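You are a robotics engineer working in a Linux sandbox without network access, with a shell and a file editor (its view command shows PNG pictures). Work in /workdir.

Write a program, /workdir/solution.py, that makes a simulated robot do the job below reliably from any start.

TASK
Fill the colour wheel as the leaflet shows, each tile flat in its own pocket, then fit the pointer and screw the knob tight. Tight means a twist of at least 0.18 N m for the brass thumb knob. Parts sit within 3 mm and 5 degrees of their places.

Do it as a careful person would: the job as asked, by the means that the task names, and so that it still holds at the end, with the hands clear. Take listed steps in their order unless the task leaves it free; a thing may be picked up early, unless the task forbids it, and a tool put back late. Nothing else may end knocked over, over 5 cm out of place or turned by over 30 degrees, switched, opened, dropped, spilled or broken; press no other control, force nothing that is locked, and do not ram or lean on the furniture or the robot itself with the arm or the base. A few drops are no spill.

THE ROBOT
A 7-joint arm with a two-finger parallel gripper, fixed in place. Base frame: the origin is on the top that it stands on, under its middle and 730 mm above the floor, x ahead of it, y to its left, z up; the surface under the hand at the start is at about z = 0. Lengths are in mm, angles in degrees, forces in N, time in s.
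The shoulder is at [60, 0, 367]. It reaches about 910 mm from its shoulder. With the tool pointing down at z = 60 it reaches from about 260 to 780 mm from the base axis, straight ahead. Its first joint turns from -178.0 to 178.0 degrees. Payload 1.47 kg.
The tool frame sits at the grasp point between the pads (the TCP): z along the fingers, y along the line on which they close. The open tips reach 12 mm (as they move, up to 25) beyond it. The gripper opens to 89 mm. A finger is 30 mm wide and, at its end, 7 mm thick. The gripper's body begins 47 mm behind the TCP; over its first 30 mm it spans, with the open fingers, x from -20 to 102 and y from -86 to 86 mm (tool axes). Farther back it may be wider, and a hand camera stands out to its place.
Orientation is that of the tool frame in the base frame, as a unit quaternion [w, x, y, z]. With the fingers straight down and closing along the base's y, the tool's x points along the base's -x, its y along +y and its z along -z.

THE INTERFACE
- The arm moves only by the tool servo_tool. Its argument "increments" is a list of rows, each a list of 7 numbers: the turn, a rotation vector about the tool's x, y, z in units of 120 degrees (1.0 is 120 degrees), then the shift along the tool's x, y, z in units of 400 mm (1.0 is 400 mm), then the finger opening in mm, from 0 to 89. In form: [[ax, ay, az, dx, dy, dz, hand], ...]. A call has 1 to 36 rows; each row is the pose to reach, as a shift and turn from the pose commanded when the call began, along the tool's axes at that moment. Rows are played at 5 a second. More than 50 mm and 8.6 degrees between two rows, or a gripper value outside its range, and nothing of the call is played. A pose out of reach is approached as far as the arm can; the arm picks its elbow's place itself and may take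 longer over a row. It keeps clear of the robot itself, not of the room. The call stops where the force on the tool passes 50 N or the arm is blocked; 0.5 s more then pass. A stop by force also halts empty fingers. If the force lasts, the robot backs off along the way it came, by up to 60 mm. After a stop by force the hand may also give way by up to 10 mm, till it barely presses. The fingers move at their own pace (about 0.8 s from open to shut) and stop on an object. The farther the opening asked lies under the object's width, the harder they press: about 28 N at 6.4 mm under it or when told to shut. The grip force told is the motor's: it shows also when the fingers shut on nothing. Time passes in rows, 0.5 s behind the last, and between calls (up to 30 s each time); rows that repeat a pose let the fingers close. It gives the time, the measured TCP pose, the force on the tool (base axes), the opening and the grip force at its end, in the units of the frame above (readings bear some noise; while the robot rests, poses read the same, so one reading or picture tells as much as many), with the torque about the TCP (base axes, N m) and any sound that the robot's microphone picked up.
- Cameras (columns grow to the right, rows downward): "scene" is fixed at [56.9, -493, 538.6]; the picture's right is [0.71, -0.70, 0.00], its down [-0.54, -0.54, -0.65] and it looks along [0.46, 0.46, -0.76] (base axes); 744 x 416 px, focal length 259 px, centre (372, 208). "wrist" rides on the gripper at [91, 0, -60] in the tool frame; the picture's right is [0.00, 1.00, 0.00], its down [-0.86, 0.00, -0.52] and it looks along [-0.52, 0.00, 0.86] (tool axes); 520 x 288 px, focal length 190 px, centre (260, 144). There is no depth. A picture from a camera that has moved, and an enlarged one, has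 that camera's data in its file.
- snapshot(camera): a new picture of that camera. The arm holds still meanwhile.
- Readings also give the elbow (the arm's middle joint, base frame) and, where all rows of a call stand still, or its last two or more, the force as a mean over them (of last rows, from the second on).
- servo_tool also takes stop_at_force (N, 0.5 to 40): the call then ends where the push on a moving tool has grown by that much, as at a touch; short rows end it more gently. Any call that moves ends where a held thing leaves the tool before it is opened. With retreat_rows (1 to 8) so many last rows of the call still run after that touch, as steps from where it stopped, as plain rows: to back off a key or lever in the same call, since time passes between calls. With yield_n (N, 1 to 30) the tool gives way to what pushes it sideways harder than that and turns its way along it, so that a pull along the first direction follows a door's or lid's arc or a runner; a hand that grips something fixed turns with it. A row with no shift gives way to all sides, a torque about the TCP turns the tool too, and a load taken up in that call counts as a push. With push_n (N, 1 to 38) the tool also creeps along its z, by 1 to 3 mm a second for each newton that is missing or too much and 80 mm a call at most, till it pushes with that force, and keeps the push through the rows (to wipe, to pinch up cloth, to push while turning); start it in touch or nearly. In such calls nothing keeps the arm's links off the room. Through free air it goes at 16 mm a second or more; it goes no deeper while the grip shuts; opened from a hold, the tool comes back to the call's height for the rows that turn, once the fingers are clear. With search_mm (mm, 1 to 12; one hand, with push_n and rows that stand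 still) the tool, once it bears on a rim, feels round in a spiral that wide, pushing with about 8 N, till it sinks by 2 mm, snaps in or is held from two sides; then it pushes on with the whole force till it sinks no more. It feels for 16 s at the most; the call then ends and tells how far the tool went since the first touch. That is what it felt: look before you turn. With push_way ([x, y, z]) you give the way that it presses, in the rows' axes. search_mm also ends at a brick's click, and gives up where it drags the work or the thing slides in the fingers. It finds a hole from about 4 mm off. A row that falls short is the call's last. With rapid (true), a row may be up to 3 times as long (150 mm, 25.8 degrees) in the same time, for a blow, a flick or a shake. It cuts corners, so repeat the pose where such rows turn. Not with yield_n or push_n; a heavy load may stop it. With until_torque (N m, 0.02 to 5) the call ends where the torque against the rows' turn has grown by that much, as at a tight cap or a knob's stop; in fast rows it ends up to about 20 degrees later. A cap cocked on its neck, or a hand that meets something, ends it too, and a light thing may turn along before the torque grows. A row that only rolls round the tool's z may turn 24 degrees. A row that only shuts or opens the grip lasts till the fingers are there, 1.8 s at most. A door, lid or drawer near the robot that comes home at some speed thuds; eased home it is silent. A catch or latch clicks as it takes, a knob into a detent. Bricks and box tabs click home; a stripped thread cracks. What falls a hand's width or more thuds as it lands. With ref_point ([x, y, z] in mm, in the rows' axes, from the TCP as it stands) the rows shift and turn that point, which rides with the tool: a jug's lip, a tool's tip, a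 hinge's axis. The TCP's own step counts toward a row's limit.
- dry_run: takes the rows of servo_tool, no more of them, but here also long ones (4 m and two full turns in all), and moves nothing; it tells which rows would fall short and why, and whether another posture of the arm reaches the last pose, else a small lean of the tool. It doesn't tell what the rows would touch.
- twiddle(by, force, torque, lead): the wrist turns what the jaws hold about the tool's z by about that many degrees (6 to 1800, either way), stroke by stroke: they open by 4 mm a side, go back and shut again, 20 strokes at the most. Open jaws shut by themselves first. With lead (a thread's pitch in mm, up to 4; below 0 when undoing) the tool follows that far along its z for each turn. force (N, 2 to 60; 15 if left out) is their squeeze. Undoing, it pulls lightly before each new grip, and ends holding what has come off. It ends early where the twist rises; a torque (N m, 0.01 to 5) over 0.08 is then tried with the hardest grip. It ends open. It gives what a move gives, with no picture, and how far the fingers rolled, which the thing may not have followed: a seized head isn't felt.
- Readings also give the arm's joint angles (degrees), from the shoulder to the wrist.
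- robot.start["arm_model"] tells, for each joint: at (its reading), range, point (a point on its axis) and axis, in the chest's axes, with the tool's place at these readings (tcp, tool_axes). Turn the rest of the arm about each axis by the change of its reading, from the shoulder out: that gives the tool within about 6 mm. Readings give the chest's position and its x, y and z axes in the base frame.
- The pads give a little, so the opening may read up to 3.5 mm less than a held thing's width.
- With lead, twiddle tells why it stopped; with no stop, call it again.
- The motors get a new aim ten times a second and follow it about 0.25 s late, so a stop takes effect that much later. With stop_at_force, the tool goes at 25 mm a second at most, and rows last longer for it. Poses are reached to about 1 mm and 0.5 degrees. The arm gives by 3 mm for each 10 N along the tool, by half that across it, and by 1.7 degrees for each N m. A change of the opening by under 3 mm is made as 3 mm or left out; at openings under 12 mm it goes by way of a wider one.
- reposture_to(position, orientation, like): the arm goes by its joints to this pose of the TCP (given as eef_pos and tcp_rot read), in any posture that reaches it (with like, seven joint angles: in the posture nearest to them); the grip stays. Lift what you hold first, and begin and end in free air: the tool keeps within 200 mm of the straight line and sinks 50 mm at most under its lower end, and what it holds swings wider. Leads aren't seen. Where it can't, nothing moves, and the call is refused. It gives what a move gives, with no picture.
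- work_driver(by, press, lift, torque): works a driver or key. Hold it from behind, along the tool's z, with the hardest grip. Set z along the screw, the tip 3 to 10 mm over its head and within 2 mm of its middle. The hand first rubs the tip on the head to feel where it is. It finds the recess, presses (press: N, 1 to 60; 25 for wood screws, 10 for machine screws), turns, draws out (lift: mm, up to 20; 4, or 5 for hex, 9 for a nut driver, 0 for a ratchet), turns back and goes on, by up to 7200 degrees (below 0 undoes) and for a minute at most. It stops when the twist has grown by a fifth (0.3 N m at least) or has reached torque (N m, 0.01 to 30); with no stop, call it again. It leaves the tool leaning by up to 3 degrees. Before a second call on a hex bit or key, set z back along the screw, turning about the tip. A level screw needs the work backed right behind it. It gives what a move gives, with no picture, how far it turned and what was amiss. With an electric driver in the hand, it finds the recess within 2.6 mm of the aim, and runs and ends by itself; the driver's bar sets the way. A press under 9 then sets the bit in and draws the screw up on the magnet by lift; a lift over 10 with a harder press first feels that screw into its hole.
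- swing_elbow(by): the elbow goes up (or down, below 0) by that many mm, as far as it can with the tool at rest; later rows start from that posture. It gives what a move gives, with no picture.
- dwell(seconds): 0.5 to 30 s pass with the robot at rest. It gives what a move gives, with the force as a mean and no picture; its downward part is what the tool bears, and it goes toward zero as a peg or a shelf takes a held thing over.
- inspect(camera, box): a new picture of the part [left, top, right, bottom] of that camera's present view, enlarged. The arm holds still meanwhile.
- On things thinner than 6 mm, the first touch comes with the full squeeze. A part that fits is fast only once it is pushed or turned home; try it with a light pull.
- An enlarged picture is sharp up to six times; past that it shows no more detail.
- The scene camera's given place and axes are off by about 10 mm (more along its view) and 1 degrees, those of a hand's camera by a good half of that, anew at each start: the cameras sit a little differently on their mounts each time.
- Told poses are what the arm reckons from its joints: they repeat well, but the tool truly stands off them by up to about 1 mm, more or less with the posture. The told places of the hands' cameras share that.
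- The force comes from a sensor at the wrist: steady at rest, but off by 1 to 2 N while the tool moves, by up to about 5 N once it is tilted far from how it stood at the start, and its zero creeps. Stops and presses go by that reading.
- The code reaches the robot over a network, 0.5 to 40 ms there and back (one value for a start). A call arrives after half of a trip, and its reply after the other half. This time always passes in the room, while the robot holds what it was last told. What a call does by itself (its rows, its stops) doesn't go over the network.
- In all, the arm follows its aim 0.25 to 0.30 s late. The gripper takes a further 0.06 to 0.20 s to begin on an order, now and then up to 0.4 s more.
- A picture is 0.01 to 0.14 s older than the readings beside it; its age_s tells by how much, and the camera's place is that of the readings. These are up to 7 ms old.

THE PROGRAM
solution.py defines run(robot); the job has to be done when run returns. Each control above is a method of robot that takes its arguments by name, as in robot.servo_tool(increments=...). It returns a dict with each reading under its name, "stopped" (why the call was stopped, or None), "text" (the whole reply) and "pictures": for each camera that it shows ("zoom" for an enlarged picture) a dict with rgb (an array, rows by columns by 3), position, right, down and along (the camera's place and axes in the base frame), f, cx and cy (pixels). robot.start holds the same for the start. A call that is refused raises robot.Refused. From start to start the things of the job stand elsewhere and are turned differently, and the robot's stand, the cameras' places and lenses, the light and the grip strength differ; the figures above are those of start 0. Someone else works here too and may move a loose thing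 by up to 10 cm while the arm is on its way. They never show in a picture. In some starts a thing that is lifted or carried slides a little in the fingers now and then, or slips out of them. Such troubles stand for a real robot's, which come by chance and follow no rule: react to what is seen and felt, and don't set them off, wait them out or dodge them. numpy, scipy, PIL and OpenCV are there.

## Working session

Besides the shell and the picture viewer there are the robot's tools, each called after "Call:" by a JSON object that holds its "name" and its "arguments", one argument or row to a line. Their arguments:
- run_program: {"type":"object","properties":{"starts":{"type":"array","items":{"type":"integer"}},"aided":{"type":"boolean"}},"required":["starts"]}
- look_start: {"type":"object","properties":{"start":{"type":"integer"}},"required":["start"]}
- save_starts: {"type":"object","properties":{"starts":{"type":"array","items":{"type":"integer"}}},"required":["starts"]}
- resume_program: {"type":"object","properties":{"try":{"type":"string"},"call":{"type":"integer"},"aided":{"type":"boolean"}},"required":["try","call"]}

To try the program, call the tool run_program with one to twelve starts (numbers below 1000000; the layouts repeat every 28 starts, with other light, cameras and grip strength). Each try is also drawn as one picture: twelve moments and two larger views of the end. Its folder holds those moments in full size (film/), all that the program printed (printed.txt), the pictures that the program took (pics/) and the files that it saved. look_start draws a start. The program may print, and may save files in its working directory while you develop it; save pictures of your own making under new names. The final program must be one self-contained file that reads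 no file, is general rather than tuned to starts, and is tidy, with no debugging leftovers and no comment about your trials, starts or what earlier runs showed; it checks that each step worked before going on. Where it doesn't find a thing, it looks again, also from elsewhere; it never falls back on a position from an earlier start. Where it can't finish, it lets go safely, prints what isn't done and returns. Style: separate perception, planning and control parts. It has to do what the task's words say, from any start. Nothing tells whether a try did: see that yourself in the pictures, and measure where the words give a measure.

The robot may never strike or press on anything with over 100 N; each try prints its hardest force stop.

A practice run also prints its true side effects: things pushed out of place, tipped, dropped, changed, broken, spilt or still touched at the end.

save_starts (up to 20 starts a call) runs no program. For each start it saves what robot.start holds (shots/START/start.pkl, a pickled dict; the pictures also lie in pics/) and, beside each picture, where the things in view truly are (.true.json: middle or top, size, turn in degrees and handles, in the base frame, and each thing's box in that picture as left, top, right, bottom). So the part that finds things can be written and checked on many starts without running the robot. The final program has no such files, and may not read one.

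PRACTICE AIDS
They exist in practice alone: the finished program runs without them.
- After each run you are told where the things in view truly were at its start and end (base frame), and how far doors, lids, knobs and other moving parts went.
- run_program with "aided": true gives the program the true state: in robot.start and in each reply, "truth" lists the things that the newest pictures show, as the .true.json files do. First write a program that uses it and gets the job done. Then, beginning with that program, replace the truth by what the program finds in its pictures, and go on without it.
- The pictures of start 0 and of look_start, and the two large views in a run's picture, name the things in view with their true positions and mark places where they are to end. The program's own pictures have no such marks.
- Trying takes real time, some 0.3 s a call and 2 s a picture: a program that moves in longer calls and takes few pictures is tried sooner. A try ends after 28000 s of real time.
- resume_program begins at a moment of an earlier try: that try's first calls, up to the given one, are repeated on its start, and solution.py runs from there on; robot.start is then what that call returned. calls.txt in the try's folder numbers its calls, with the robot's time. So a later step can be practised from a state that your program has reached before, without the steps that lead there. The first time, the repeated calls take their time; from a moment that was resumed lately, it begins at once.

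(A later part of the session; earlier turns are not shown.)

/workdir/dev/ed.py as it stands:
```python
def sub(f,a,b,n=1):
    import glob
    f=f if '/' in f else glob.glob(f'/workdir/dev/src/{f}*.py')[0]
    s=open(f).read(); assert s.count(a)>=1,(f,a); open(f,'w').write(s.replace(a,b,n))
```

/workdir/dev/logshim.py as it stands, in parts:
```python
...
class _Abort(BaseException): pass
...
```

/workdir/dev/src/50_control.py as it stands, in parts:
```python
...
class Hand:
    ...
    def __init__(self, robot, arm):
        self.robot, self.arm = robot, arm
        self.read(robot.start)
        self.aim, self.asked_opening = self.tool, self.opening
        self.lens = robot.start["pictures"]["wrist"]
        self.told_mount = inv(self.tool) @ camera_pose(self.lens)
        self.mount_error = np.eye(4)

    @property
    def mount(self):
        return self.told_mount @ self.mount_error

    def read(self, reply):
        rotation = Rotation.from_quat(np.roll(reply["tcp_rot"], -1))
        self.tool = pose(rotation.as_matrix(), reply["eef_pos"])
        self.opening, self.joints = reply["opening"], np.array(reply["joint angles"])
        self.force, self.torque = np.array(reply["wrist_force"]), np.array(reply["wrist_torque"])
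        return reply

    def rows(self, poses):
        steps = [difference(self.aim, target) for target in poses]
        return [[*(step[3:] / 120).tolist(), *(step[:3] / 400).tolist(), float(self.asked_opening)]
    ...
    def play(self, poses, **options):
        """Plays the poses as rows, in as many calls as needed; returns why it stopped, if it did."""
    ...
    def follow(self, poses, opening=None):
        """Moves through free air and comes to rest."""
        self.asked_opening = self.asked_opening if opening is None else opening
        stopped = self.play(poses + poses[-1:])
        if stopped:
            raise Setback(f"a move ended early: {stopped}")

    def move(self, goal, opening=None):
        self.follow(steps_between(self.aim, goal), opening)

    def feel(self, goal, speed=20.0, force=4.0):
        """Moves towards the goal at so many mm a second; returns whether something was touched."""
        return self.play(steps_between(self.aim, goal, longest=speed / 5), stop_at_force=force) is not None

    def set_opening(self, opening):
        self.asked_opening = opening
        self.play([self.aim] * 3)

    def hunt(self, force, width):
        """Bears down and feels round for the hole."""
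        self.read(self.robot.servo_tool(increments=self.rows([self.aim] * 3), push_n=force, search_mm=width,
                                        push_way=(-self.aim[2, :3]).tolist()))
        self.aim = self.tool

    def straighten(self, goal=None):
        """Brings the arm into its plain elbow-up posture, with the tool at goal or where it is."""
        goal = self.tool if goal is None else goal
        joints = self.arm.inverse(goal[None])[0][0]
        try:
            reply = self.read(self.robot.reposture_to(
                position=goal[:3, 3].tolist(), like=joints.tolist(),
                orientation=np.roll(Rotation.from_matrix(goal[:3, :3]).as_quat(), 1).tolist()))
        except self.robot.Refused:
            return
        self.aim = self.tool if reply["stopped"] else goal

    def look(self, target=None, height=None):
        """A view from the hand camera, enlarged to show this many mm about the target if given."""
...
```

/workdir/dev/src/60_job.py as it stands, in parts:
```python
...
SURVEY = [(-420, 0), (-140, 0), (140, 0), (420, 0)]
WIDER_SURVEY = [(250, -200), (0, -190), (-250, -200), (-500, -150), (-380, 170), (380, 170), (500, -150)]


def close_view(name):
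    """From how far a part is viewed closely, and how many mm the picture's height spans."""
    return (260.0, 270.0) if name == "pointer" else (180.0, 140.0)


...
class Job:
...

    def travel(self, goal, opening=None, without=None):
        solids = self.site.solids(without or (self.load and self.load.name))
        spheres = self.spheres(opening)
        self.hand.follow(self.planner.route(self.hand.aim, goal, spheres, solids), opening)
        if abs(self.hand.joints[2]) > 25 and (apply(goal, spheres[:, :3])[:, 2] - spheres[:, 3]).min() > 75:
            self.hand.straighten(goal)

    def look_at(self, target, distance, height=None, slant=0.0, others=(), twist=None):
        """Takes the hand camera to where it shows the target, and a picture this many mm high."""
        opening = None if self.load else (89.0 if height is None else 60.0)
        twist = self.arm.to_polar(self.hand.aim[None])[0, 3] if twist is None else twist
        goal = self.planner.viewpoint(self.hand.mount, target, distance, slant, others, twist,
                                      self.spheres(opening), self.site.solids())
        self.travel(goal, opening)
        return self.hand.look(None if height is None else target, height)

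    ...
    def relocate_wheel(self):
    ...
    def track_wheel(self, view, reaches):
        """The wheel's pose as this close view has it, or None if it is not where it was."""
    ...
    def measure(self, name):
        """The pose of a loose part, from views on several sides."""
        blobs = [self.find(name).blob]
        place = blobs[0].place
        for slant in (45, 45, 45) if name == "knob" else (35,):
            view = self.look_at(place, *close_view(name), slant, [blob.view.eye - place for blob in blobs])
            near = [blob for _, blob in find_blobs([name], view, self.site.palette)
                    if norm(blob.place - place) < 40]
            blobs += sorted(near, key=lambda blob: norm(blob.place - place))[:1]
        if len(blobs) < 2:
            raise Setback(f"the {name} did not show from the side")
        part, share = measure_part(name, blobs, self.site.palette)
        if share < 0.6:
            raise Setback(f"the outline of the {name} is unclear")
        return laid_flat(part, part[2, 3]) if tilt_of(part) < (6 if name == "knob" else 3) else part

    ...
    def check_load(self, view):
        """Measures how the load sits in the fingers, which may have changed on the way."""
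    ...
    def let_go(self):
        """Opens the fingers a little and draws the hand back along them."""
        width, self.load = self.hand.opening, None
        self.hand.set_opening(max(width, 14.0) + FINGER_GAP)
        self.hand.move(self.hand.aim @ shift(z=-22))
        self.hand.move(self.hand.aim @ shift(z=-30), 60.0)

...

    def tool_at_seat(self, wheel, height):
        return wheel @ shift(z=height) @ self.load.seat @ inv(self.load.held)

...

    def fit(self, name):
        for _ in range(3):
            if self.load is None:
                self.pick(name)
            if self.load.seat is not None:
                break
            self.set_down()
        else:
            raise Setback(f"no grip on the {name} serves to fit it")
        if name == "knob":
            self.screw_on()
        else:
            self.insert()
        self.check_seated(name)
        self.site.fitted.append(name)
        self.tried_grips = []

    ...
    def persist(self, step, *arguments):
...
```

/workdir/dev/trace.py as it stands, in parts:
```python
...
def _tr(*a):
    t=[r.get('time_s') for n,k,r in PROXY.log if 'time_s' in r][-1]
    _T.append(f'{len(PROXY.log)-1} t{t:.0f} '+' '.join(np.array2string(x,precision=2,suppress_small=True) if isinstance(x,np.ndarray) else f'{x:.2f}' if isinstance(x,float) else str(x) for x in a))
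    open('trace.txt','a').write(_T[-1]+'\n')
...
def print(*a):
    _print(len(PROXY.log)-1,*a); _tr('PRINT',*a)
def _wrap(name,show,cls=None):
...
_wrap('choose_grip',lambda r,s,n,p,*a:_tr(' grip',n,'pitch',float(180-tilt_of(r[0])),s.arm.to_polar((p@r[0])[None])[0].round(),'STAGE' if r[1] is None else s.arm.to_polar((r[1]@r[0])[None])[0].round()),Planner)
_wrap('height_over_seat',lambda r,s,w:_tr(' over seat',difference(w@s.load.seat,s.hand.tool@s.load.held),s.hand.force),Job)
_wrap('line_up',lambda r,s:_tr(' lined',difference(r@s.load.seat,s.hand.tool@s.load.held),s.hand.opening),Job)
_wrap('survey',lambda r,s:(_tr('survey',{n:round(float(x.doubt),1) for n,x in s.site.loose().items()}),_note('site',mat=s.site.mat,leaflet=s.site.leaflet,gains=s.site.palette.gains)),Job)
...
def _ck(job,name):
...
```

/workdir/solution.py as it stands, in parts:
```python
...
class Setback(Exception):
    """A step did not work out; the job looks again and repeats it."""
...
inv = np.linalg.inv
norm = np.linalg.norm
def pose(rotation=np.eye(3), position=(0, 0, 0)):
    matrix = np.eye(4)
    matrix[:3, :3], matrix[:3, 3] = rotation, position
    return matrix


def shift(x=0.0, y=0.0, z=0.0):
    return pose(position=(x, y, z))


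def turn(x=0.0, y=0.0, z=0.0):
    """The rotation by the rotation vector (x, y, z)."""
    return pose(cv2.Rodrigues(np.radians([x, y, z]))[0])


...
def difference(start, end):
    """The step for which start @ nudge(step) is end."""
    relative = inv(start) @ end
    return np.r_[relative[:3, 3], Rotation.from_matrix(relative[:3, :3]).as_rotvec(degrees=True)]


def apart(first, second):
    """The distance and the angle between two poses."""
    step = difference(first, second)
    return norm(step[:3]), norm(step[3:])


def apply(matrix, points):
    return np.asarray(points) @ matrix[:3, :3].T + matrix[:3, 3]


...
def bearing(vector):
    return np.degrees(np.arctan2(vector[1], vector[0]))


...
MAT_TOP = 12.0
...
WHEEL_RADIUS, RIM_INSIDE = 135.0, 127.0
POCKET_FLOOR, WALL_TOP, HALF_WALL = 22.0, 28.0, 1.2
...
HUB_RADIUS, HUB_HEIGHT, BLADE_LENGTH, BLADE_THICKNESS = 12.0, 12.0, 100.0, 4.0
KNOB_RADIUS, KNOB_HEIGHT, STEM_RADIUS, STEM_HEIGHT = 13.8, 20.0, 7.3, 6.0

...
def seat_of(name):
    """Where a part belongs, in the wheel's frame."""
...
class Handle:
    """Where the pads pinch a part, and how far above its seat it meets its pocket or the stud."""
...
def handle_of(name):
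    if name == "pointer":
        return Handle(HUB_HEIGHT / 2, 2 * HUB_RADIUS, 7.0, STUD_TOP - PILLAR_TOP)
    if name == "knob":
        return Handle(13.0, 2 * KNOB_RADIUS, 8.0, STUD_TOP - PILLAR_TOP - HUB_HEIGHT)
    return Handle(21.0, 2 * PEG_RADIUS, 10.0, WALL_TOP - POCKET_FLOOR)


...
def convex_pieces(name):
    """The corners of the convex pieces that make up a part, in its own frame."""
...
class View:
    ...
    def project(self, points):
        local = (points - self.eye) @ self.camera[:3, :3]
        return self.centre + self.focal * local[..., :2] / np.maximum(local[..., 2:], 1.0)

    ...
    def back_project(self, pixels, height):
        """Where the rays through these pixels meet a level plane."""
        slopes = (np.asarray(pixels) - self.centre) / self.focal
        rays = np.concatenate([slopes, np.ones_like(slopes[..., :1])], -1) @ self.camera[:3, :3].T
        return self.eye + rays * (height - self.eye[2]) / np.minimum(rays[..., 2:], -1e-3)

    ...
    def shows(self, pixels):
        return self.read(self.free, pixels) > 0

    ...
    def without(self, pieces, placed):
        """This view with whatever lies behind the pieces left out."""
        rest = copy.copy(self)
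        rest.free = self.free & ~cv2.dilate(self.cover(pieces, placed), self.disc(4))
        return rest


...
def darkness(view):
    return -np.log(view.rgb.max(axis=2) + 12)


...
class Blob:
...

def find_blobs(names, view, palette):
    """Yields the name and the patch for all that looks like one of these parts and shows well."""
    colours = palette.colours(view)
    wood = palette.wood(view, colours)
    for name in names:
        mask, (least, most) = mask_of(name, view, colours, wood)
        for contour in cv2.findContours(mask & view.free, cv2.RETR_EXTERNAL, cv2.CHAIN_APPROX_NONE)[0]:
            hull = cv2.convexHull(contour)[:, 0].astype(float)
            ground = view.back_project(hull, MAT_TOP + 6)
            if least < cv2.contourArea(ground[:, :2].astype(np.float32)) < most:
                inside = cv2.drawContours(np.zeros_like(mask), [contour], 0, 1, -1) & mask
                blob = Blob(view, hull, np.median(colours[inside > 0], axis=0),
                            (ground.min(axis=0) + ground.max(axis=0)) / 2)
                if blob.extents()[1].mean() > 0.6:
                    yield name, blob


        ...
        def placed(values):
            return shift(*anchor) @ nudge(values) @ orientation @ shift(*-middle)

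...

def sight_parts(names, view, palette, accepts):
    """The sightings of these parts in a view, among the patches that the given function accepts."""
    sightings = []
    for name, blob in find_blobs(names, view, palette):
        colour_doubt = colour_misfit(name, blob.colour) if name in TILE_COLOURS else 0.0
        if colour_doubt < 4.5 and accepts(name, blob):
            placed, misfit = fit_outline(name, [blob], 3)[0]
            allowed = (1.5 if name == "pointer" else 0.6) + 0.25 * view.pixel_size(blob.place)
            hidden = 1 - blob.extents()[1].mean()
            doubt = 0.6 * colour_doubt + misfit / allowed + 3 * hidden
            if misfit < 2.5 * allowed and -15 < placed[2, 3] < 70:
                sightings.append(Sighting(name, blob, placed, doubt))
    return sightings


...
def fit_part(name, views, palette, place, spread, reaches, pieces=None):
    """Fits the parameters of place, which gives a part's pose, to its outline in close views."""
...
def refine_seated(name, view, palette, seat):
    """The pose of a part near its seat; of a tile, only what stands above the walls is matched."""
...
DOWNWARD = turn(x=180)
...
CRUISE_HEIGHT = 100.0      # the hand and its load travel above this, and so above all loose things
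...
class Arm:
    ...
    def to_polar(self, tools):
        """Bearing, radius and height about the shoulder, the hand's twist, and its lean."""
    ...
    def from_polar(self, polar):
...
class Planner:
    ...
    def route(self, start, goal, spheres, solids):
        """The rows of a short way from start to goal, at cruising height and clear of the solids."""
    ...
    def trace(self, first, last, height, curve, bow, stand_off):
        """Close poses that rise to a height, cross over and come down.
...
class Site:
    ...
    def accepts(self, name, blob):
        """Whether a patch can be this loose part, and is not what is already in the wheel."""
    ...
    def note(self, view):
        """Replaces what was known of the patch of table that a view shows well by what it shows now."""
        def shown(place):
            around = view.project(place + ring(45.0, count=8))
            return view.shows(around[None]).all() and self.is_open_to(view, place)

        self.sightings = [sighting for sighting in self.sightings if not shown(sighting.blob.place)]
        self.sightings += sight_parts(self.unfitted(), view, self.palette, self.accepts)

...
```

View /workdir/dev/a.png

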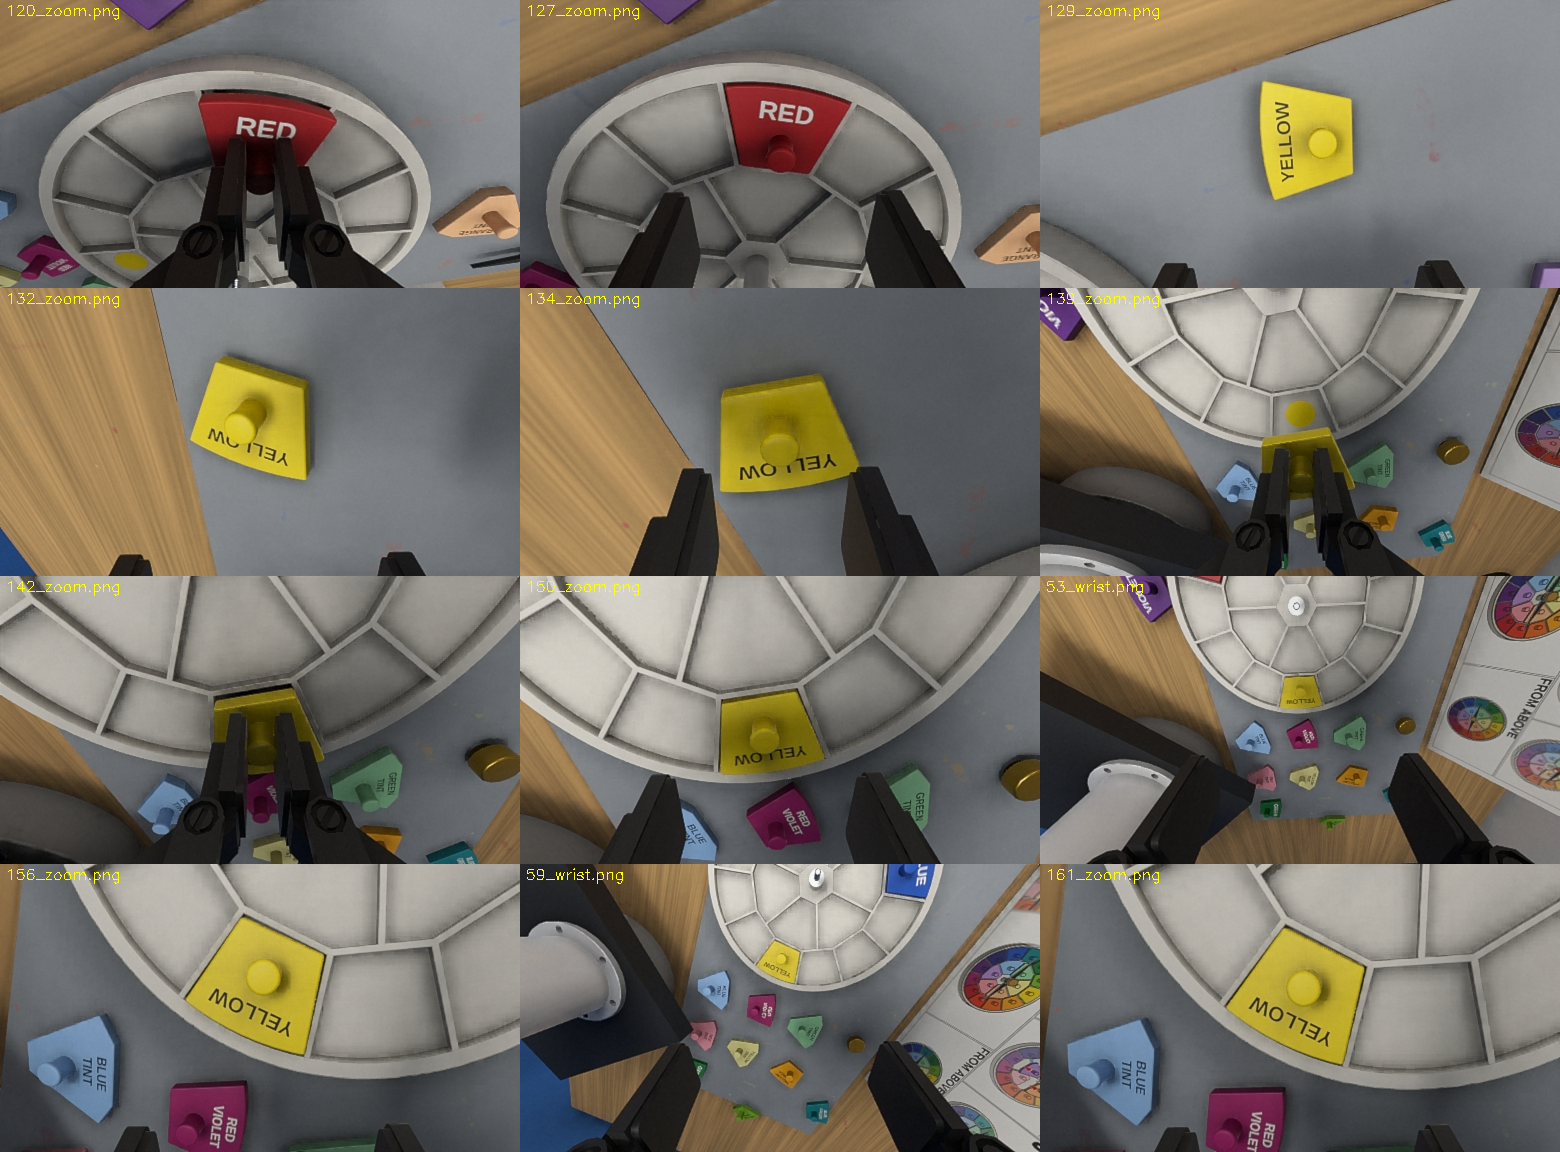

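```bash
cd /workdir/dev && python -c "
from logs import *
L,N=load('016_start8');print(L[0][2]['arm_model']['range'])
for i in (461,462,464): print(L[i][2].get('joints allow a turn about the tool\'s z of'),L[i][2]['joint angles'])
"; cat > /tmp/e3.py <<'E'
from ed import sub
sub('20','13.8, 20.0, 7.3, 6.0','13.8, 19.0, 7.3, 5.0')
sub('20','Handle(13.0, 2 * KNOB_RADIUS','Handle(12.0, 2 * KNOB_RADIUS')
# ---- perception
sub('34','''def find_blobs(names, view, palette):
''','''def find_blobs(names, view, palette, wheel):
''')
sub('34','''            ground = view.back_project(hull, MAT_TOP + 6)
''','''            ground = view.back_project(hull, MAT_TOP + WALL_TOP + 4)
            if norm(ground.mean(axis=0)[:2] - wheel[:2, 3]) > RIM_INSIDE:
                ground = view.back_project(hull, MAT_TOP + 6)
''')
sub('34','''def sight_parts(names, view, palette, accepts):
    """The sightings of these parts in a view, among the patches that the given function accepts."""
    sightings = []
    for name, blob in find_blobs(names, view, palette):
''','''def blade_contrast(view, placed):
    """How much darker the pointer's middle line is than what lies on either side; a shadow's is not."""
    lines = view.project(apply(placed, [[(x, y, 3) for x in range(-60, 61, 10)] for y in (0, -24, 24)]))
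    levels = [np.median(row[shown]) for row, shown in zip(view.read(darkness(view), lines), view.shows(lines))
              if shown.any()]
    return levels[0] - max(levels[1:]) if len(levels) == 3 else 0.0


def sight_parts(names, view, palette, wheel, accepts):
    """The sightings of these parts in a view, among the patches that the given function accepts."""
    sightings = []
    for name, blob in find_blobs(names, view, palette, wheel):
''')
sub('34','''            if misfit < 2.5 * allowed and -15 < placed[2, 3] < 70:
''','''            if (misfit < 2.5 * allowed and -15 < placed[2, 3] < 70
                    and (name != "pointer" or blade_contrast(view, placed) > 0.28)):
''')
sub('45','self.palette, self.accepts)','self.palette, self.wheel, self.accepts)')
sub('60','find_blobs([name], view, self.site.palette)','find_blobs([name], view, self.site.palette, self.site.wheel)')
# ---- control
s=open('src/50_control.py').read()
a=s.index('    def hunt(');b=s.index('    def straighten(')
s=s[:a]+'''    def roll(self, angle, speed=100.0, **options):
        """Turns the tool about its own axis at so many degrees a second; returns whether it was stopped."""
        turns = np.linspace(0, angle / 120, int(np.ceil(abs(angle) / (speed / 5))) + 1)[1:]
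        rows = [[0, 0, part, 0, 0, 0, float(self.asked_opening)] for part in turns.tolist()]
        reply = self.read(self.robot.servo_tool(increments=rows, **options))
        self.aim = self.tool
        return reply["stopped"]

    def weigh(self):
        """The upward force on the tool at rest."""
        return self.read(self.robot.dwell(seconds=0.5))["mean force"][2]

'''+s[b:]
open('src/50_control.py','w').write(s)
# ---- job
s=open('src/60_job.py').read()
a=s.index('    def travel(');b=s.index('    def look_at(')
s=s[:a]+'''    def go(self, goal, opening, solids):
        """Follows a clear route, and undoes the twist that the arm took on if there is room for that."""
        spheres = self.spheres(opening)
        self.hand.follow(self.planner.route(self.hand.aim, goal, spheres, solids), opening)
        if self.hand.twist > 25 and (apply(goal, spheres[:, :3])[:, 2] - spheres[:, 3]).min() > 75:
            self.hand.straighten(goal)

    def travel(self, goal, opening=None, without=None):
        """Goes to the goal; an arm that is badly twisted goes by way of the open space above the table."""
        solids = self.site.solids(without or (self.load and self.load.name))
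        if self.hand.twist > 60:
            polar = self.arm.to_polar(self.hand.aim[None])
            polar[0, 1:] = 390, 300, np.clip(polar[0, 3], -90, 90), 0, 0
            self.go(self.arm.from_polar(polar)[0], None, solids)
        self.go(goal, opening, solids)

'''+s[b:]
a=s.index('    def tool_at_seat(');b=s.index('    def fit(')
s=s[:a]+'''    def tool_at_seat(self, wheel, height, offset=(0, 0)):
        """The tool pose that holds the load this high over its seat, shifted by the offset."""
        tool = wheel @ shift(z=height) @ self.load.seat @ inv(self.load.held)
        return shift(*tool[:3, :2] @ offset) @ tool

    def height_over_seat(self, wheel):
        return (inv(wheel @ self.load.seat) @ self.hand.tool @ self.load.held)[2, 3]

    def sight_seat(self, span, reaches):
        """Measures the load and the wheel in one picture; returns the wheel's pose, or None."""
        view = self.hand.look(apply(self.hand.tool @ self.load.held, (0, 0, -span / 20)), span)
        self.check_load(view)
        return self.track_wheel(view, reaches)

    def bring_over_seat(self):
        """Carries the load to just above the pocket or the stud, wherever the wheel stands by then."""
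        hand, load = self.hand, self.load
        low = handle_of(load.name).entry + 6
        high = max(CRUISE_HEIGHT + 2 - MAT_TOP - load.seat[2, 3], low + 8)
        for _ in range(3):
            self.travel(self.tool_at_seat(self.site.wheel, high))
            wheel = self.sight_seat(190, (8, 5, 3, 1.5))
            if wheel is not None:
                hand.move(self.tool_at_seat(wheel, high))
                if hand.feel(self.tool_at_seat(wheel, low), speed=25.0):
                    raise Setback(f"the {load.name} met something above its seat")
                return
            self.relocate_wheel()
        raise Setback("the wheel does not stay in place")

    def touch_down(self, offset):
        """Lines the load up by sight and lowers it to a light touch; returns the wheel's pose."""
        hand, name = self.hand, self.load.name
        entry = handle_of(name).entry
        wheel = self.sight_seat(170 if name == "pointer" else 110, (4, 2, 1.2))
        if wheel is None:
            raise Setback("the wheel has moved")
        hand.move(self.tool_at_seat(wheel, entry + 4, offset))
        hand.feel(self.tool_at_seat(wheel, entry - 7.5, offset), speed=4.0, force=3.0)
        return wheel

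    def lift_off(self, wheel):
        """Raises a load that landed on the edge; an early touch shows that it slid down in the fingers."""
        load, entry = self.load, handle_of(self.load.name).entry
        slide = self.height_over_seat(wheel) - entry
        if slide > 0.5:
            load.held = shift(*-slide * self.hand.tool[2, :3]) @ load.held
        self.hand.move(shift(z=entry + 5 - self.height_over_seat(wheel)) @ self.hand.aim)

    def insert(self):
        """Lowers a tile into its pocket, or the pointer down the stud, and lets go."""
        hand, name = self.hand, self.load.name
        entry = handle_of(name).entry
        self.bring_over_seat()
        for offset in AIM_OFFSETS:
            wheel = self.touch_down(offset)
            if self.height_over_seat(wheel) < entry - 1.5:
                if self.height_over_seat(wheel) > 8:
                    hand.feel(shift(z=4 - self.height_over_seat(wheel)) @ hand.aim, speed=10.0, force=6.0)
                if self.height_over_seat(wheel) > 1:
                    hand.feel(shift(z=-1 - self.height_over_seat(wheel)) @ hand.aim, speed=4.0, force=5.0)
                if self.height_over_seat(wheel) < 2.2:
                    return self.let_go()
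            self.lift_off(wheel)
        raise Setback(f"the {name} does not go in")

    def screw_on(self):
        raise Setback("todo")

    def sits_right(self, name, view):
        site = self.site
        site.fitted.append(name)
        wheel = self.track_wheel(view, (4, 2, 1.2))
        site.fitted.pop()
        if wheel is None:
            return False
        part, share = refine_seated(name, view, site.palette, wheel @ seat_of(name))
        distance, angle = apart(wheel @ seat_of(name), part)
        return share > 0.6 and distance < 2.2 and angle < 3.5

    def check_seated(self, name):
        """Looks at a part that was let go from where the hand is; in doubt, from another side too."""
        def middle():
            return apply(self.site.wheel @ seat_of(name), (0, 0, 8))

        distance, span = close_view(name)
        if not self.sits_right(name, self.hand.look(middle(), span)):
            self.relocate_wheel()
            if not self.sits_right(name, self.look_at(middle(), distance, span, slant=40)):
                raise Setback(f"the {name} does not sit right")

'''+s[b:]
s=s.replace('''

def close_view''','''# Shifts of the aim, along the tool's x and y, for each try at lowering a part into its seat.
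AIM_OFFSETS = [(0, 0), (0, 0), (-0.7, 0), (0.7, 0), (0, 0.7), (0, -0.7), (0, 0)]


def close_view''',1).replace('(500, -150)]\n\n#','(500, -150)]\n#')
open('src/60_job.py','w').write(s)
sub('50','''    def read(self, reply):''','''    @property
    def twist(self):
        """How far the upper arm is rolled away from its plain posture."""
        return abs(self.joints[2])

    def read(self, reply):''')
sub('/workdir/dev/trace.py','''_wrap('line_up',lambda r,s:_tr(' lined',difference(r@s.load.seat,s.hand.tool@s.load.held),s.hand.opening),Job)''','''_wrap('touch_down',lambda r,s,o:_tr(' touch',s.load.name,o,difference(r@s.load.seat,s.hand.tool@s.load.held),s.hand.opening),Job)''')
sub('/workdir/dev/trace.py','''_wrap('height_over_seat',lambda r,s,w:_tr(' over seat',difference(w@s.load.seat,s.hand.tool@s.load.held),s.hand.force),Job)''','''_wrap('let_go',lambda r,s:_tr(' let go'),Job)''')
E
PYTHONPATH=. python /tmp/e3.py; sed -n 1,16p src/60_job.py
cat > x_knob.py <<'E'
LIMIT_S=750
def _yaws(self,tag):
    hand,site=self.hand,self.site
    v=hand.look(apply(site.wheel,(0,0,60)),230)
    load,self.load=self.load,None
    w=self.track_wheel(v,(8,4,2,1.2));self.load=load
    if w is None: return _tr(tag,'no wheel')
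    s=w@seat_of('knob')
    at,sh=fit_part('knob',[v],site.palette,lambda st:s@shift(z=4+st[0]),(8,),(6,4,2,1.2))
    p,ps=refine_seated('pointer',v.without(convex_pieces('knob'),at),site.palette,w@seat_of('pointer'))
    _tr(tag,'wheel',w[:2,3],float(bearing(w[:,0])),'knob',difference(s,at)[2],float(sh))
def _screw(self):
    hand=self.hand;entry=handle_of('knob').entry
    self.bring_over_seat()
    f0=hand.weigh()
    wheel=self.touch_down((0,0));self.lift_off(wheel)
    for off in ((1,0),(2,0),(3,0),(-1,0),(-2,0),(-3,0),(0,1.5),(0,-1.5)):
        hand.move(self.tool_at_seat(wheel,entry+3,off));hand.feel(self.tool_at_seat(wheel,entry-7,off),4.,3.)
        _tr(' probe',off,(inv(hand.tool)@wheel@self.load.seat)[:3,3]*0+difference(self.tool_at_seat(wheel,0),hand.tool)[:3]*(1,1,-1))
        hand.move(shift(z=5)@hand.aim)
    hand.move(self.tool_at_seat(wheel,entry+6))
    j=hand.joints[6];hand.roll(-160-j);_tr('rolled',j,hand.joints)
    for off in AIM_OFFSETS[:4]:
        self.load.seat=seat_of('knob')@turn(z=bearing((inv(wheel)@hand.tool@self.load.held)[:,0]))
        wheel=self.touch_down(off)
        z0=hand.tool[2,3];f0=hand.weigh()
        st=hand.roll(320,push_n=5);_tr('first',st,hand.tool[2,3]-z0,hand.force,hand.torque,hand.joints,difference(self.tool_at_seat(wheel,0),hand.tool))
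        z1=hand.tool[2,3]
        hand.play([shift(z=3)@hand.aim]*2);f=hand.weigh();_tr('pull',f-f0,hand.tool[2,3]-z1)
        if f-f0<-2: break
        hand.move(shift(z=4)@hand.aim);hand.roll(-320)
    else: raise _Abort()
    hand.play([shift(z=-1.5)@hand.aim]*2)
    _ck(self,'engaged')
    floor=self.tool_at_seat(wheel,0)[2,3]
    for k in range(14):
        hand.set_opening(40.);hand.aim=hand.tool
        hand.move(shift(*self.site.wheel[:2,3],max(z1,floor))@turn(z=bearing(hand.tool[:,0]))@DOWNWARD)
        hand.roll(-160-hand.joints[6]);_yaws(self,'yaws')
        hand.set_opening(0.);t0=hand.torque[2];j=hand.joints[6]
        st=hand.roll(320,push_n=4,until_torque=0.08);z1=hand.tool[2,3]
        _tr('stroke',st,hand.joints[6]-j,z1-floor,hand.opening,hand.force,hand.torque[2]-t0)
        if st: break
    _ck(self,'snug')
    hand.set_opening(40.);hand.aim=hand.tool
    hand.move(shift(*self.site.wheel[:2,3],max(z1,floor))@turn(z=bearing(hand.tool[:,0]))@DOWNWARD)
    hand.roll(-90-hand.joints[6]);_yaws(self,'snug')
    hand.set_opening(0.);hand.weigh();t0=hand.torque[2];j=hand.joints[6]
    for k in range(10):
        st=hand.roll(6,speed=10,push_n=12);_tr('tight',st,hand.joints[6]-j,hand.tool[2,3]-floor,hand.force,hand.torque[2]-t0,PROXY.log[-1][2].get('sound'),[l for l in PROXY.log[-1][2]['text'].split('\n') if 'hear' in l or 'sound' in l or 'micro' in l])
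        if k in(2,5,9): _yaws(self,'tight')
    hand.set_opening(40.);hand.aim=hand.tool
    hand.move(shift(z=1)@hand.aim);_yaws(self,'end')
    hand.set_opening(0.);hand.weigh();t0=hand.torque[2];j=hand.joints[6]
    for k in range(6):
        st=hand.roll(-4,speed=10,push_n=12);_tr('undo',st,hand.joints[6]-j,hand.torque[2]-t0)
    self.let_go();_yaws(self,'undone')
    raise _Abort()
Job.screw_on=_screw
_insert=Job.insert
def _bad(self):
    if getattr(self,'spoil',None)!=self.load.name: return _insert(self)
    self.spoil=None;self.bring_over_seat();a=self.hand.tool[0,3]*7.
    self.touch_down((2.6*np.cos(a),2.6*np.sin(a)));_tr('SPOIL');self.let_go()
Job.insert=_bad
def run(robot):
    job=Job(robot)
    job.persist(job.survey)
    k=int(abs(job.site.wheel[0,3]+job.site.wheel[1,3])*10)%3
    names=(('blue','red','green','blue tint','red tint'),('yellow','violet','orange','yellow tint','green tint'),('red violet','blue green','yellow orange','violet tint','orange tint'))[k]
    for name in names+('pointer','knob'):
        job.spoil=name if name in(names[1],names[4]) else None
        job.persist(job.fit,name)
E
python build.py trace.py x_knob.py logshim.py && python -c "import ast;ast.parse(open('/workdir/solution.py').read())"
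```

```text
[[-175.0, 175.0], [-116.0, 118.0], [-175.0, 175.0], [-3.0, 181.0], [-175.0, 175.0], [-95.0, 178.0], [-175.0, 175.0]]
[160.0, -180.0] [-30.8, -2.4, 16.4, 160.6, 2.6, 23.4, 9.2]
[160.0, -180.0] [-30.9, -0.7, 16.3, 160.4, 1.4, 21.8, 9.9]
None [-13.3, -0.4, -1.4, 161.0, 1.0, 21.0, 151.1]
# ======================================================================================
# The job
# ======================================================================================

ATTEMPTS = 8
# Places to look at, in the mat's frame: along its middle, along its near side, and beyond.
SURVEY = [(-420, 0), (-140, 0), (140, 0), (420, 0)]
WIDER_SURVEY = [(250, -200), (0, -190), (-250, -200), (-500, -150), (-380, 170), (380, 170), (500, -150)]
# Shifts of the aim, along the tool's x and y, for each try at lowering a part into its seat.
AIM_OFFSETS = [(0, 0), (0, 0), (-0.7, 0), (0.7, 0), (0, 0.7), (0, -0.7), (0, 0)]


def close_view(name):
    """From how far a part is viewed closely, and how many mm the picture's height spans."""
    return (260.0, 270.0) if name == "pointer" else (180.0, 140.0)

1783 lines
```

```bash
cd /workdir; ls; wc -l solution.py; cat dev/x_knob.py; cat dev/trace.py; cat dev/logshim.py
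```

```text
dev
pics
runs
shots
solution.py
start0
1949 solution.py
LIMIT_S=750
def _yaws(self,tag):
    hand,site=self.hand,self.site
    v=hand.look(apply(site.wheel,(0,0,60)),230)
    load,self.load=self.load,None
    w=self.track_wheel(v,(8,4,2,1.2));self.load=load
    if w is None: return _tr(tag,'no wheel')
    s=w@seat_of('knob')
    at,sh=fit_part('knob',[v],site.palette,lambda st:s@shift(z=4+st[0]),(8,),(6,4,2,1.2))
    p,ps=refine_seated('pointer',v.without(convex_pieces('knob'),at),site.palette,w@seat_of('pointer'))
    _tr(tag,'wheel',w[:2,3],float(bearing(w[:,0])),'knob',difference(s,at)[2],float(sh))
def _screw(self):
    hand=self.hand;entry=handle_of('knob').entry
    self.bring_over_seat()
    f0=hand.weigh()
    wheel=self.touch_down((0,0));self.lift_off(wheel)
    for off in ((1,0),(2,0),(3,0),(-1,0),(-2,0),(-3,0),(0,1.5),(0,-1.5)):
        hand.move(self.tool_at_seat(wheel,entry+3,off));hand.feel(self.tool_at_seat(wheel,entry-7,off),4.,3.)
        _tr(' probe',off,(inv(hand.tool)@wheel@self.load.seat)[:3,3]*0+difference(self.tool_at_seat(wheel,0),hand.tool)[:3]*(1,1,-1))
        hand.move(shift(z=5)@hand.aim)
    hand.move(self.tool_at_seat(wheel,entry+6))
    j=hand.joints[6];hand.roll(-160-j);_tr('rolled',j,hand.joints)
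    for off in AIM_OFFSETS[:4]:
        self.load.seat=seat_of('knob')@turn(z=bearing((inv(wheel)@hand.tool@self.load.held)[:,0]))
        wheel=self.touch_down(off)
        z0=hand.tool[2,3];f0=hand.weigh()
        st=hand.roll(320,push_n=5);_tr('first',st,hand.tool[2,3]-z0,hand.force,hand.torque,hand.joints,difference(self.tool_at_seat(wheel,0),hand.tool))
        z1=hand.tool[2,3]
        hand.play([shift(z=3)@hand.aim]*2);f=hand.weigh();_tr('pull',f-f0,hand.tool[2,3]-z1)
        if f-f0<-2: break
        hand.move(shift(z=4)@hand.aim);hand.roll(-320)
    else: raise _Abort()
    hand.play([shift(z=-1.5)@hand.aim]*2)
    _ck(self,'engaged')
    floor=self.tool_at_seat(wheel,0)[2,3]
    for k in range(14):
        hand.set_opening(40.);hand.aim=hand.tool
        hand.move(shift(*self.site.wheel[:2,3],max(z1,floor))@turn(z=bearing(hand.tool[:,0]))@DOWNWARD)
        hand.roll(-160-hand.joints[6]);_yaws(self,'yaws')
        hand.set_opening(0.);t0=hand.torque[2];j=hand.joints[6]
        st=hand.roll(320,push_n=4,until_torque=0.08);z1=hand.tool[2,3]
        _tr('stroke',st,hand.joints[6]-j,z1-floor,hand.opening,hand.force,hand.torque[2]-t0)
        if st: break
    _ck(self,'snug')
    hand.set_opening(40.);hand.aim=hand.tool
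    hand.move(shift(*self.site.wheel[:2,3],max(z1,floor))@turn(z=bearing(hand.tool[:,0]))@DOWNWARD)
    hand.roll(-90-hand.joints[6]);_yaws(self,'snug')
    hand.set_opening(0.);hand.weigh();t0=hand.torque[2];j=hand.joints[6]
    for k in range(10):
        st=hand.roll(6,speed=10,push_n=12);_tr('tight',st,hand.joints[6]-j,hand.tool[2,3]-floor,hand.force,hand.torque[2]-t0,PROXY.log[-1][2].get('sound'),[l for l in PROXY.log[-1][2]['text'].split('\n') if 'hear' in l or 'sound' in l or 'micro' in l])
        if k in(2,5,9): _yaws(self,'tight')
    hand.set_opening(40.);hand.aim=hand.tool
    hand.move(shift(z=1)@hand.aim);_yaws(self,'end')
    hand.set_opening(0.);hand.weigh();t0=hand.torque[2];j=hand.joints[6]
    for k in range(6):
        st=hand.roll(-4,speed=10,push_n=12);_tr('undo',st,hand.joints[6]-j,hand.torque[2]-t0)
    self.let_go();_yaws(self,'undone')
    raise _Abort()
Job.screw_on=_screw
_insert=Job.insert
def _bad(self):
    if getattr(self,'spoil',None)!=self.load.name: return _insert(self)
    self.spoil=None;self.bring_over_seat();a=self.hand.tool[0,3]*7.
    self.touch_down((2.6*np.cos(a),2.6*np.sin(a)));_tr('SPOIL');self.let_go()
Job.insert=_bad
def run(robot):
    job=Job(robot)
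    job.persist(job.survey)
    k=int(abs(job.site.wheel[0,3]+job.site.wheel[1,3])*10)%3
    names=(('blue','red','green','blue tint','red tint'),('yellow','violet','orange','yellow tint','green tint'),('red violet','blue green','yellow orange','violet tint','orange tint'))[k]
    for name in names+('pointer','knob'):
        job.spoil=name if name in(names[1],names[4]) else None
        job.persist(job.fit,name)
_T=[]
def _tr(*a):
    t=[r.get('time_s') for n,k,r in PROXY.log if 'time_s' in r][-1]
    _T.append(f'{len(PROXY.log)-1} t{t:.0f} '+' '.join(np.array2string(x,precision=2,suppress_small=True) if isinstance(x,np.ndarray) else f'{x:.2f}' if isinstance(x,float) else str(x) for x in a))
    open('trace.txt','a').write(_T[-1]+'\n')
_print=print
def print(*a):
    _print(len(PROXY.log)-1,*a); _tr('PRINT',*a)
def _wrap(name,show,cls=None):
    f=getattr(cls,name) if cls else globals()[name]
    def g(*a,**k):
        r=f(*a,**k)
        try: show(r,*a,**k)
        except Exception as e: _tr('trace error',name,repr(e))
        return r
    if cls: setattr(cls,name,g)
    else: globals()[name]=g
def _note(kind,**k): NOTES.append(dict(kind=kind,call=len(PROXY.log)-1,**k))
_wrap('calibrate_mount',lambda r,*a:(_tr('mount',difference(np.eye(4),r[0]),np.array(r[2])),_note('mount',mount_error=r[0],wheel=r[1])))
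_wrap('measure_part',lambda r,n,b,p:(_tr('measure',n,len(b),r[0][:3,3],'yaw',float(bearing(r[0][:,0])),'tilt',float(tilt_of(r[0])),float(r[1])),_note('measure',name=n,pose=r[0],share=r[1])))
_wrap('refine_lying',lambda r,n,v,p,g,*a:a and (_tr(' pre',difference(g,r[0]),float(r[1])),_note('pre',name=n,pose=r[0],guess=g,share=r[1])))
_wrap('refine_held',lambda r,n,v,p,g,looseness=1:(_tr(' held',looseness,difference(g,r[0]),float(r[1])),_note('held',name=n,pose=v.tool@r[0],held=r[0],guess=g,share=r[1])))
_wrap('refine_seated',lambda r,n,v,p,g:(_tr(' seated',n,difference(g,r[0]),float(r[1])),_note('seated',name=n,pose=r[0],guess=g,share=r[1])))
_wrap('refine_wheel',lambda r,v,g,f,re,*a:re[0]!=14 and (_tr(' wheel',difference(g,r[0]),float(r[1])),_note('wheel',pose=r[0],guess=g,share=r[1],fitted=list(f))))
_wrap('choose_grip',lambda r,s,n,p,*a:_tr(' grip',n,'pitch',float(180-tilt_of(r[0])),s.arm.to_polar((p@r[0])[None])[0].round(),'STAGE' if r[1] is None else s.arm.to_polar((r[1]@r[0])[None])[0].round()),Planner)
_wrap('let_go',lambda r,s:_tr(' let go'),Job)
_wrap('touch_down',lambda r,s,o:_tr(' touch',s.load.name,o,difference(r@s.load.seat,s.hand.tool@s.load.held),s.hand.opening),Job)
_wrap('survey',lambda r,s:(_tr('survey',{n:round(float(x.doubt),1) for n,x in s.site.loose().items()}),_note('site',mat=s.site.mat,leaflet=s.site.leaflet,gains=s.site.palette.gains)),Job)
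_wrap('straighten',lambda r,s,*a:_tr(' straighten',s.joints),Hand)
def _ck(job,name):
    import pickle,io
    class P(pickle.Pickler):
        def persistent_id(s,o):
            if o is PROXY: return 'robot'
            if isinstance(o,np.ndarray) and o.ndim==3 and o.size>100000 and o.dtype==np.float32: return 'rgb'
            if isinstance(o,type) and o.__name__ in globals() and globals()[o.__name__] is o and o.__module__==Job.__module__: return 'cls '+o.__name__
        def reducer_override(s,o):
            if not isinstance(o,type) and type(o).__module__==Job.__module__ and hasattr(o,'__dict__') and not callable(o): return (object.__new__,(type(o),),o.__dict__)
            return NotImplemented
    import gzip
    with gzip.open(f'ck_{len(PROXY.log)-1}_{name.replace(" ","_")}.pkl','wb',1) as f: P(f).dump(job)
def _unck(path,robot):
    import pickle,gzip
    class U(pickle.Unpickler):
        def persistent_load(s,p): return robot if p=='robot' else None if p=='rgb' else globals()[p[4:]]
    return U(gzip.open(path,'rb')).load()
def _pre(name,cls,label):
    f=getattr(cls,name)
    def g(s,*a,**k):
        try: _ck(s,label(s,*a))
        except Exception as e: _tr('ck error',repr(e))
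        return f(s,*a,**k)
    setattr(cls,name,g)
_pre('fit',Job,lambda s,n:n)
_pre('screw_on',Job,lambda s:'screw')
import pickle as _pk, time as _tm, traceback as _tb
class _Abort(BaseException): pass
LIMIT_S,LIMIT_CALLS=globals().get('LIMIT_S',2600),1300
class _Proxy:
    def __init__(s, r):
        s.r=r; s.Refused=r.Refused; s.start=r.start; s.log=[]; s.keep('start',{},r.start); s.t0=_tm.time(); s.s0=r.start['time_s']
    def keep(s,name,kw,rep):
        rep=dict(rep)
        if 'pictures' in rep and rep['pictures']:
            rep['pictures']={k:{**p,'rgb':cv2.imencode('.png',p['rgb'])[1]} for k,p in rep['pictures'].items()}
        s.log.append((name,kw,rep))
    def __getattr__(s,name):
        def call(**kw):
            if _tm.time()-s.t0>LIMIT_S*2 or len(s.log)>LIMIT_CALLS: raise _Abort()
            try: rep=getattr(s.r,name)(**kw)
            except s.r.Refused as e:
                s.log.append((name,kw,{'refused':str(e)})); print('REFUSED',name,str(e)[:200]); raise
            s.keep(name,kw,rep)
            if rep.get('time_s',0)-s.s0>LIMIT_S: raise _Abort()
            return rep
        return call
_run=run
NOTES=[]
def run(robot):
    global PROXY
    PROXY=p=_Proxy(robot); t=_tm.time()
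    try: _run(p)
    except _Abort: print('ABORT by watchdog')
    except Exception: print(_tb.format_exc())
    finally:
        _pk.dump(p.log,open('log.pkl','wb')); _pk.dump(NOTES,open('notes.pkl','wb'))
        print('calls',len(p.log),'real',round(_tm.time()-t),'cpu',round(_tm.process_time()))
```

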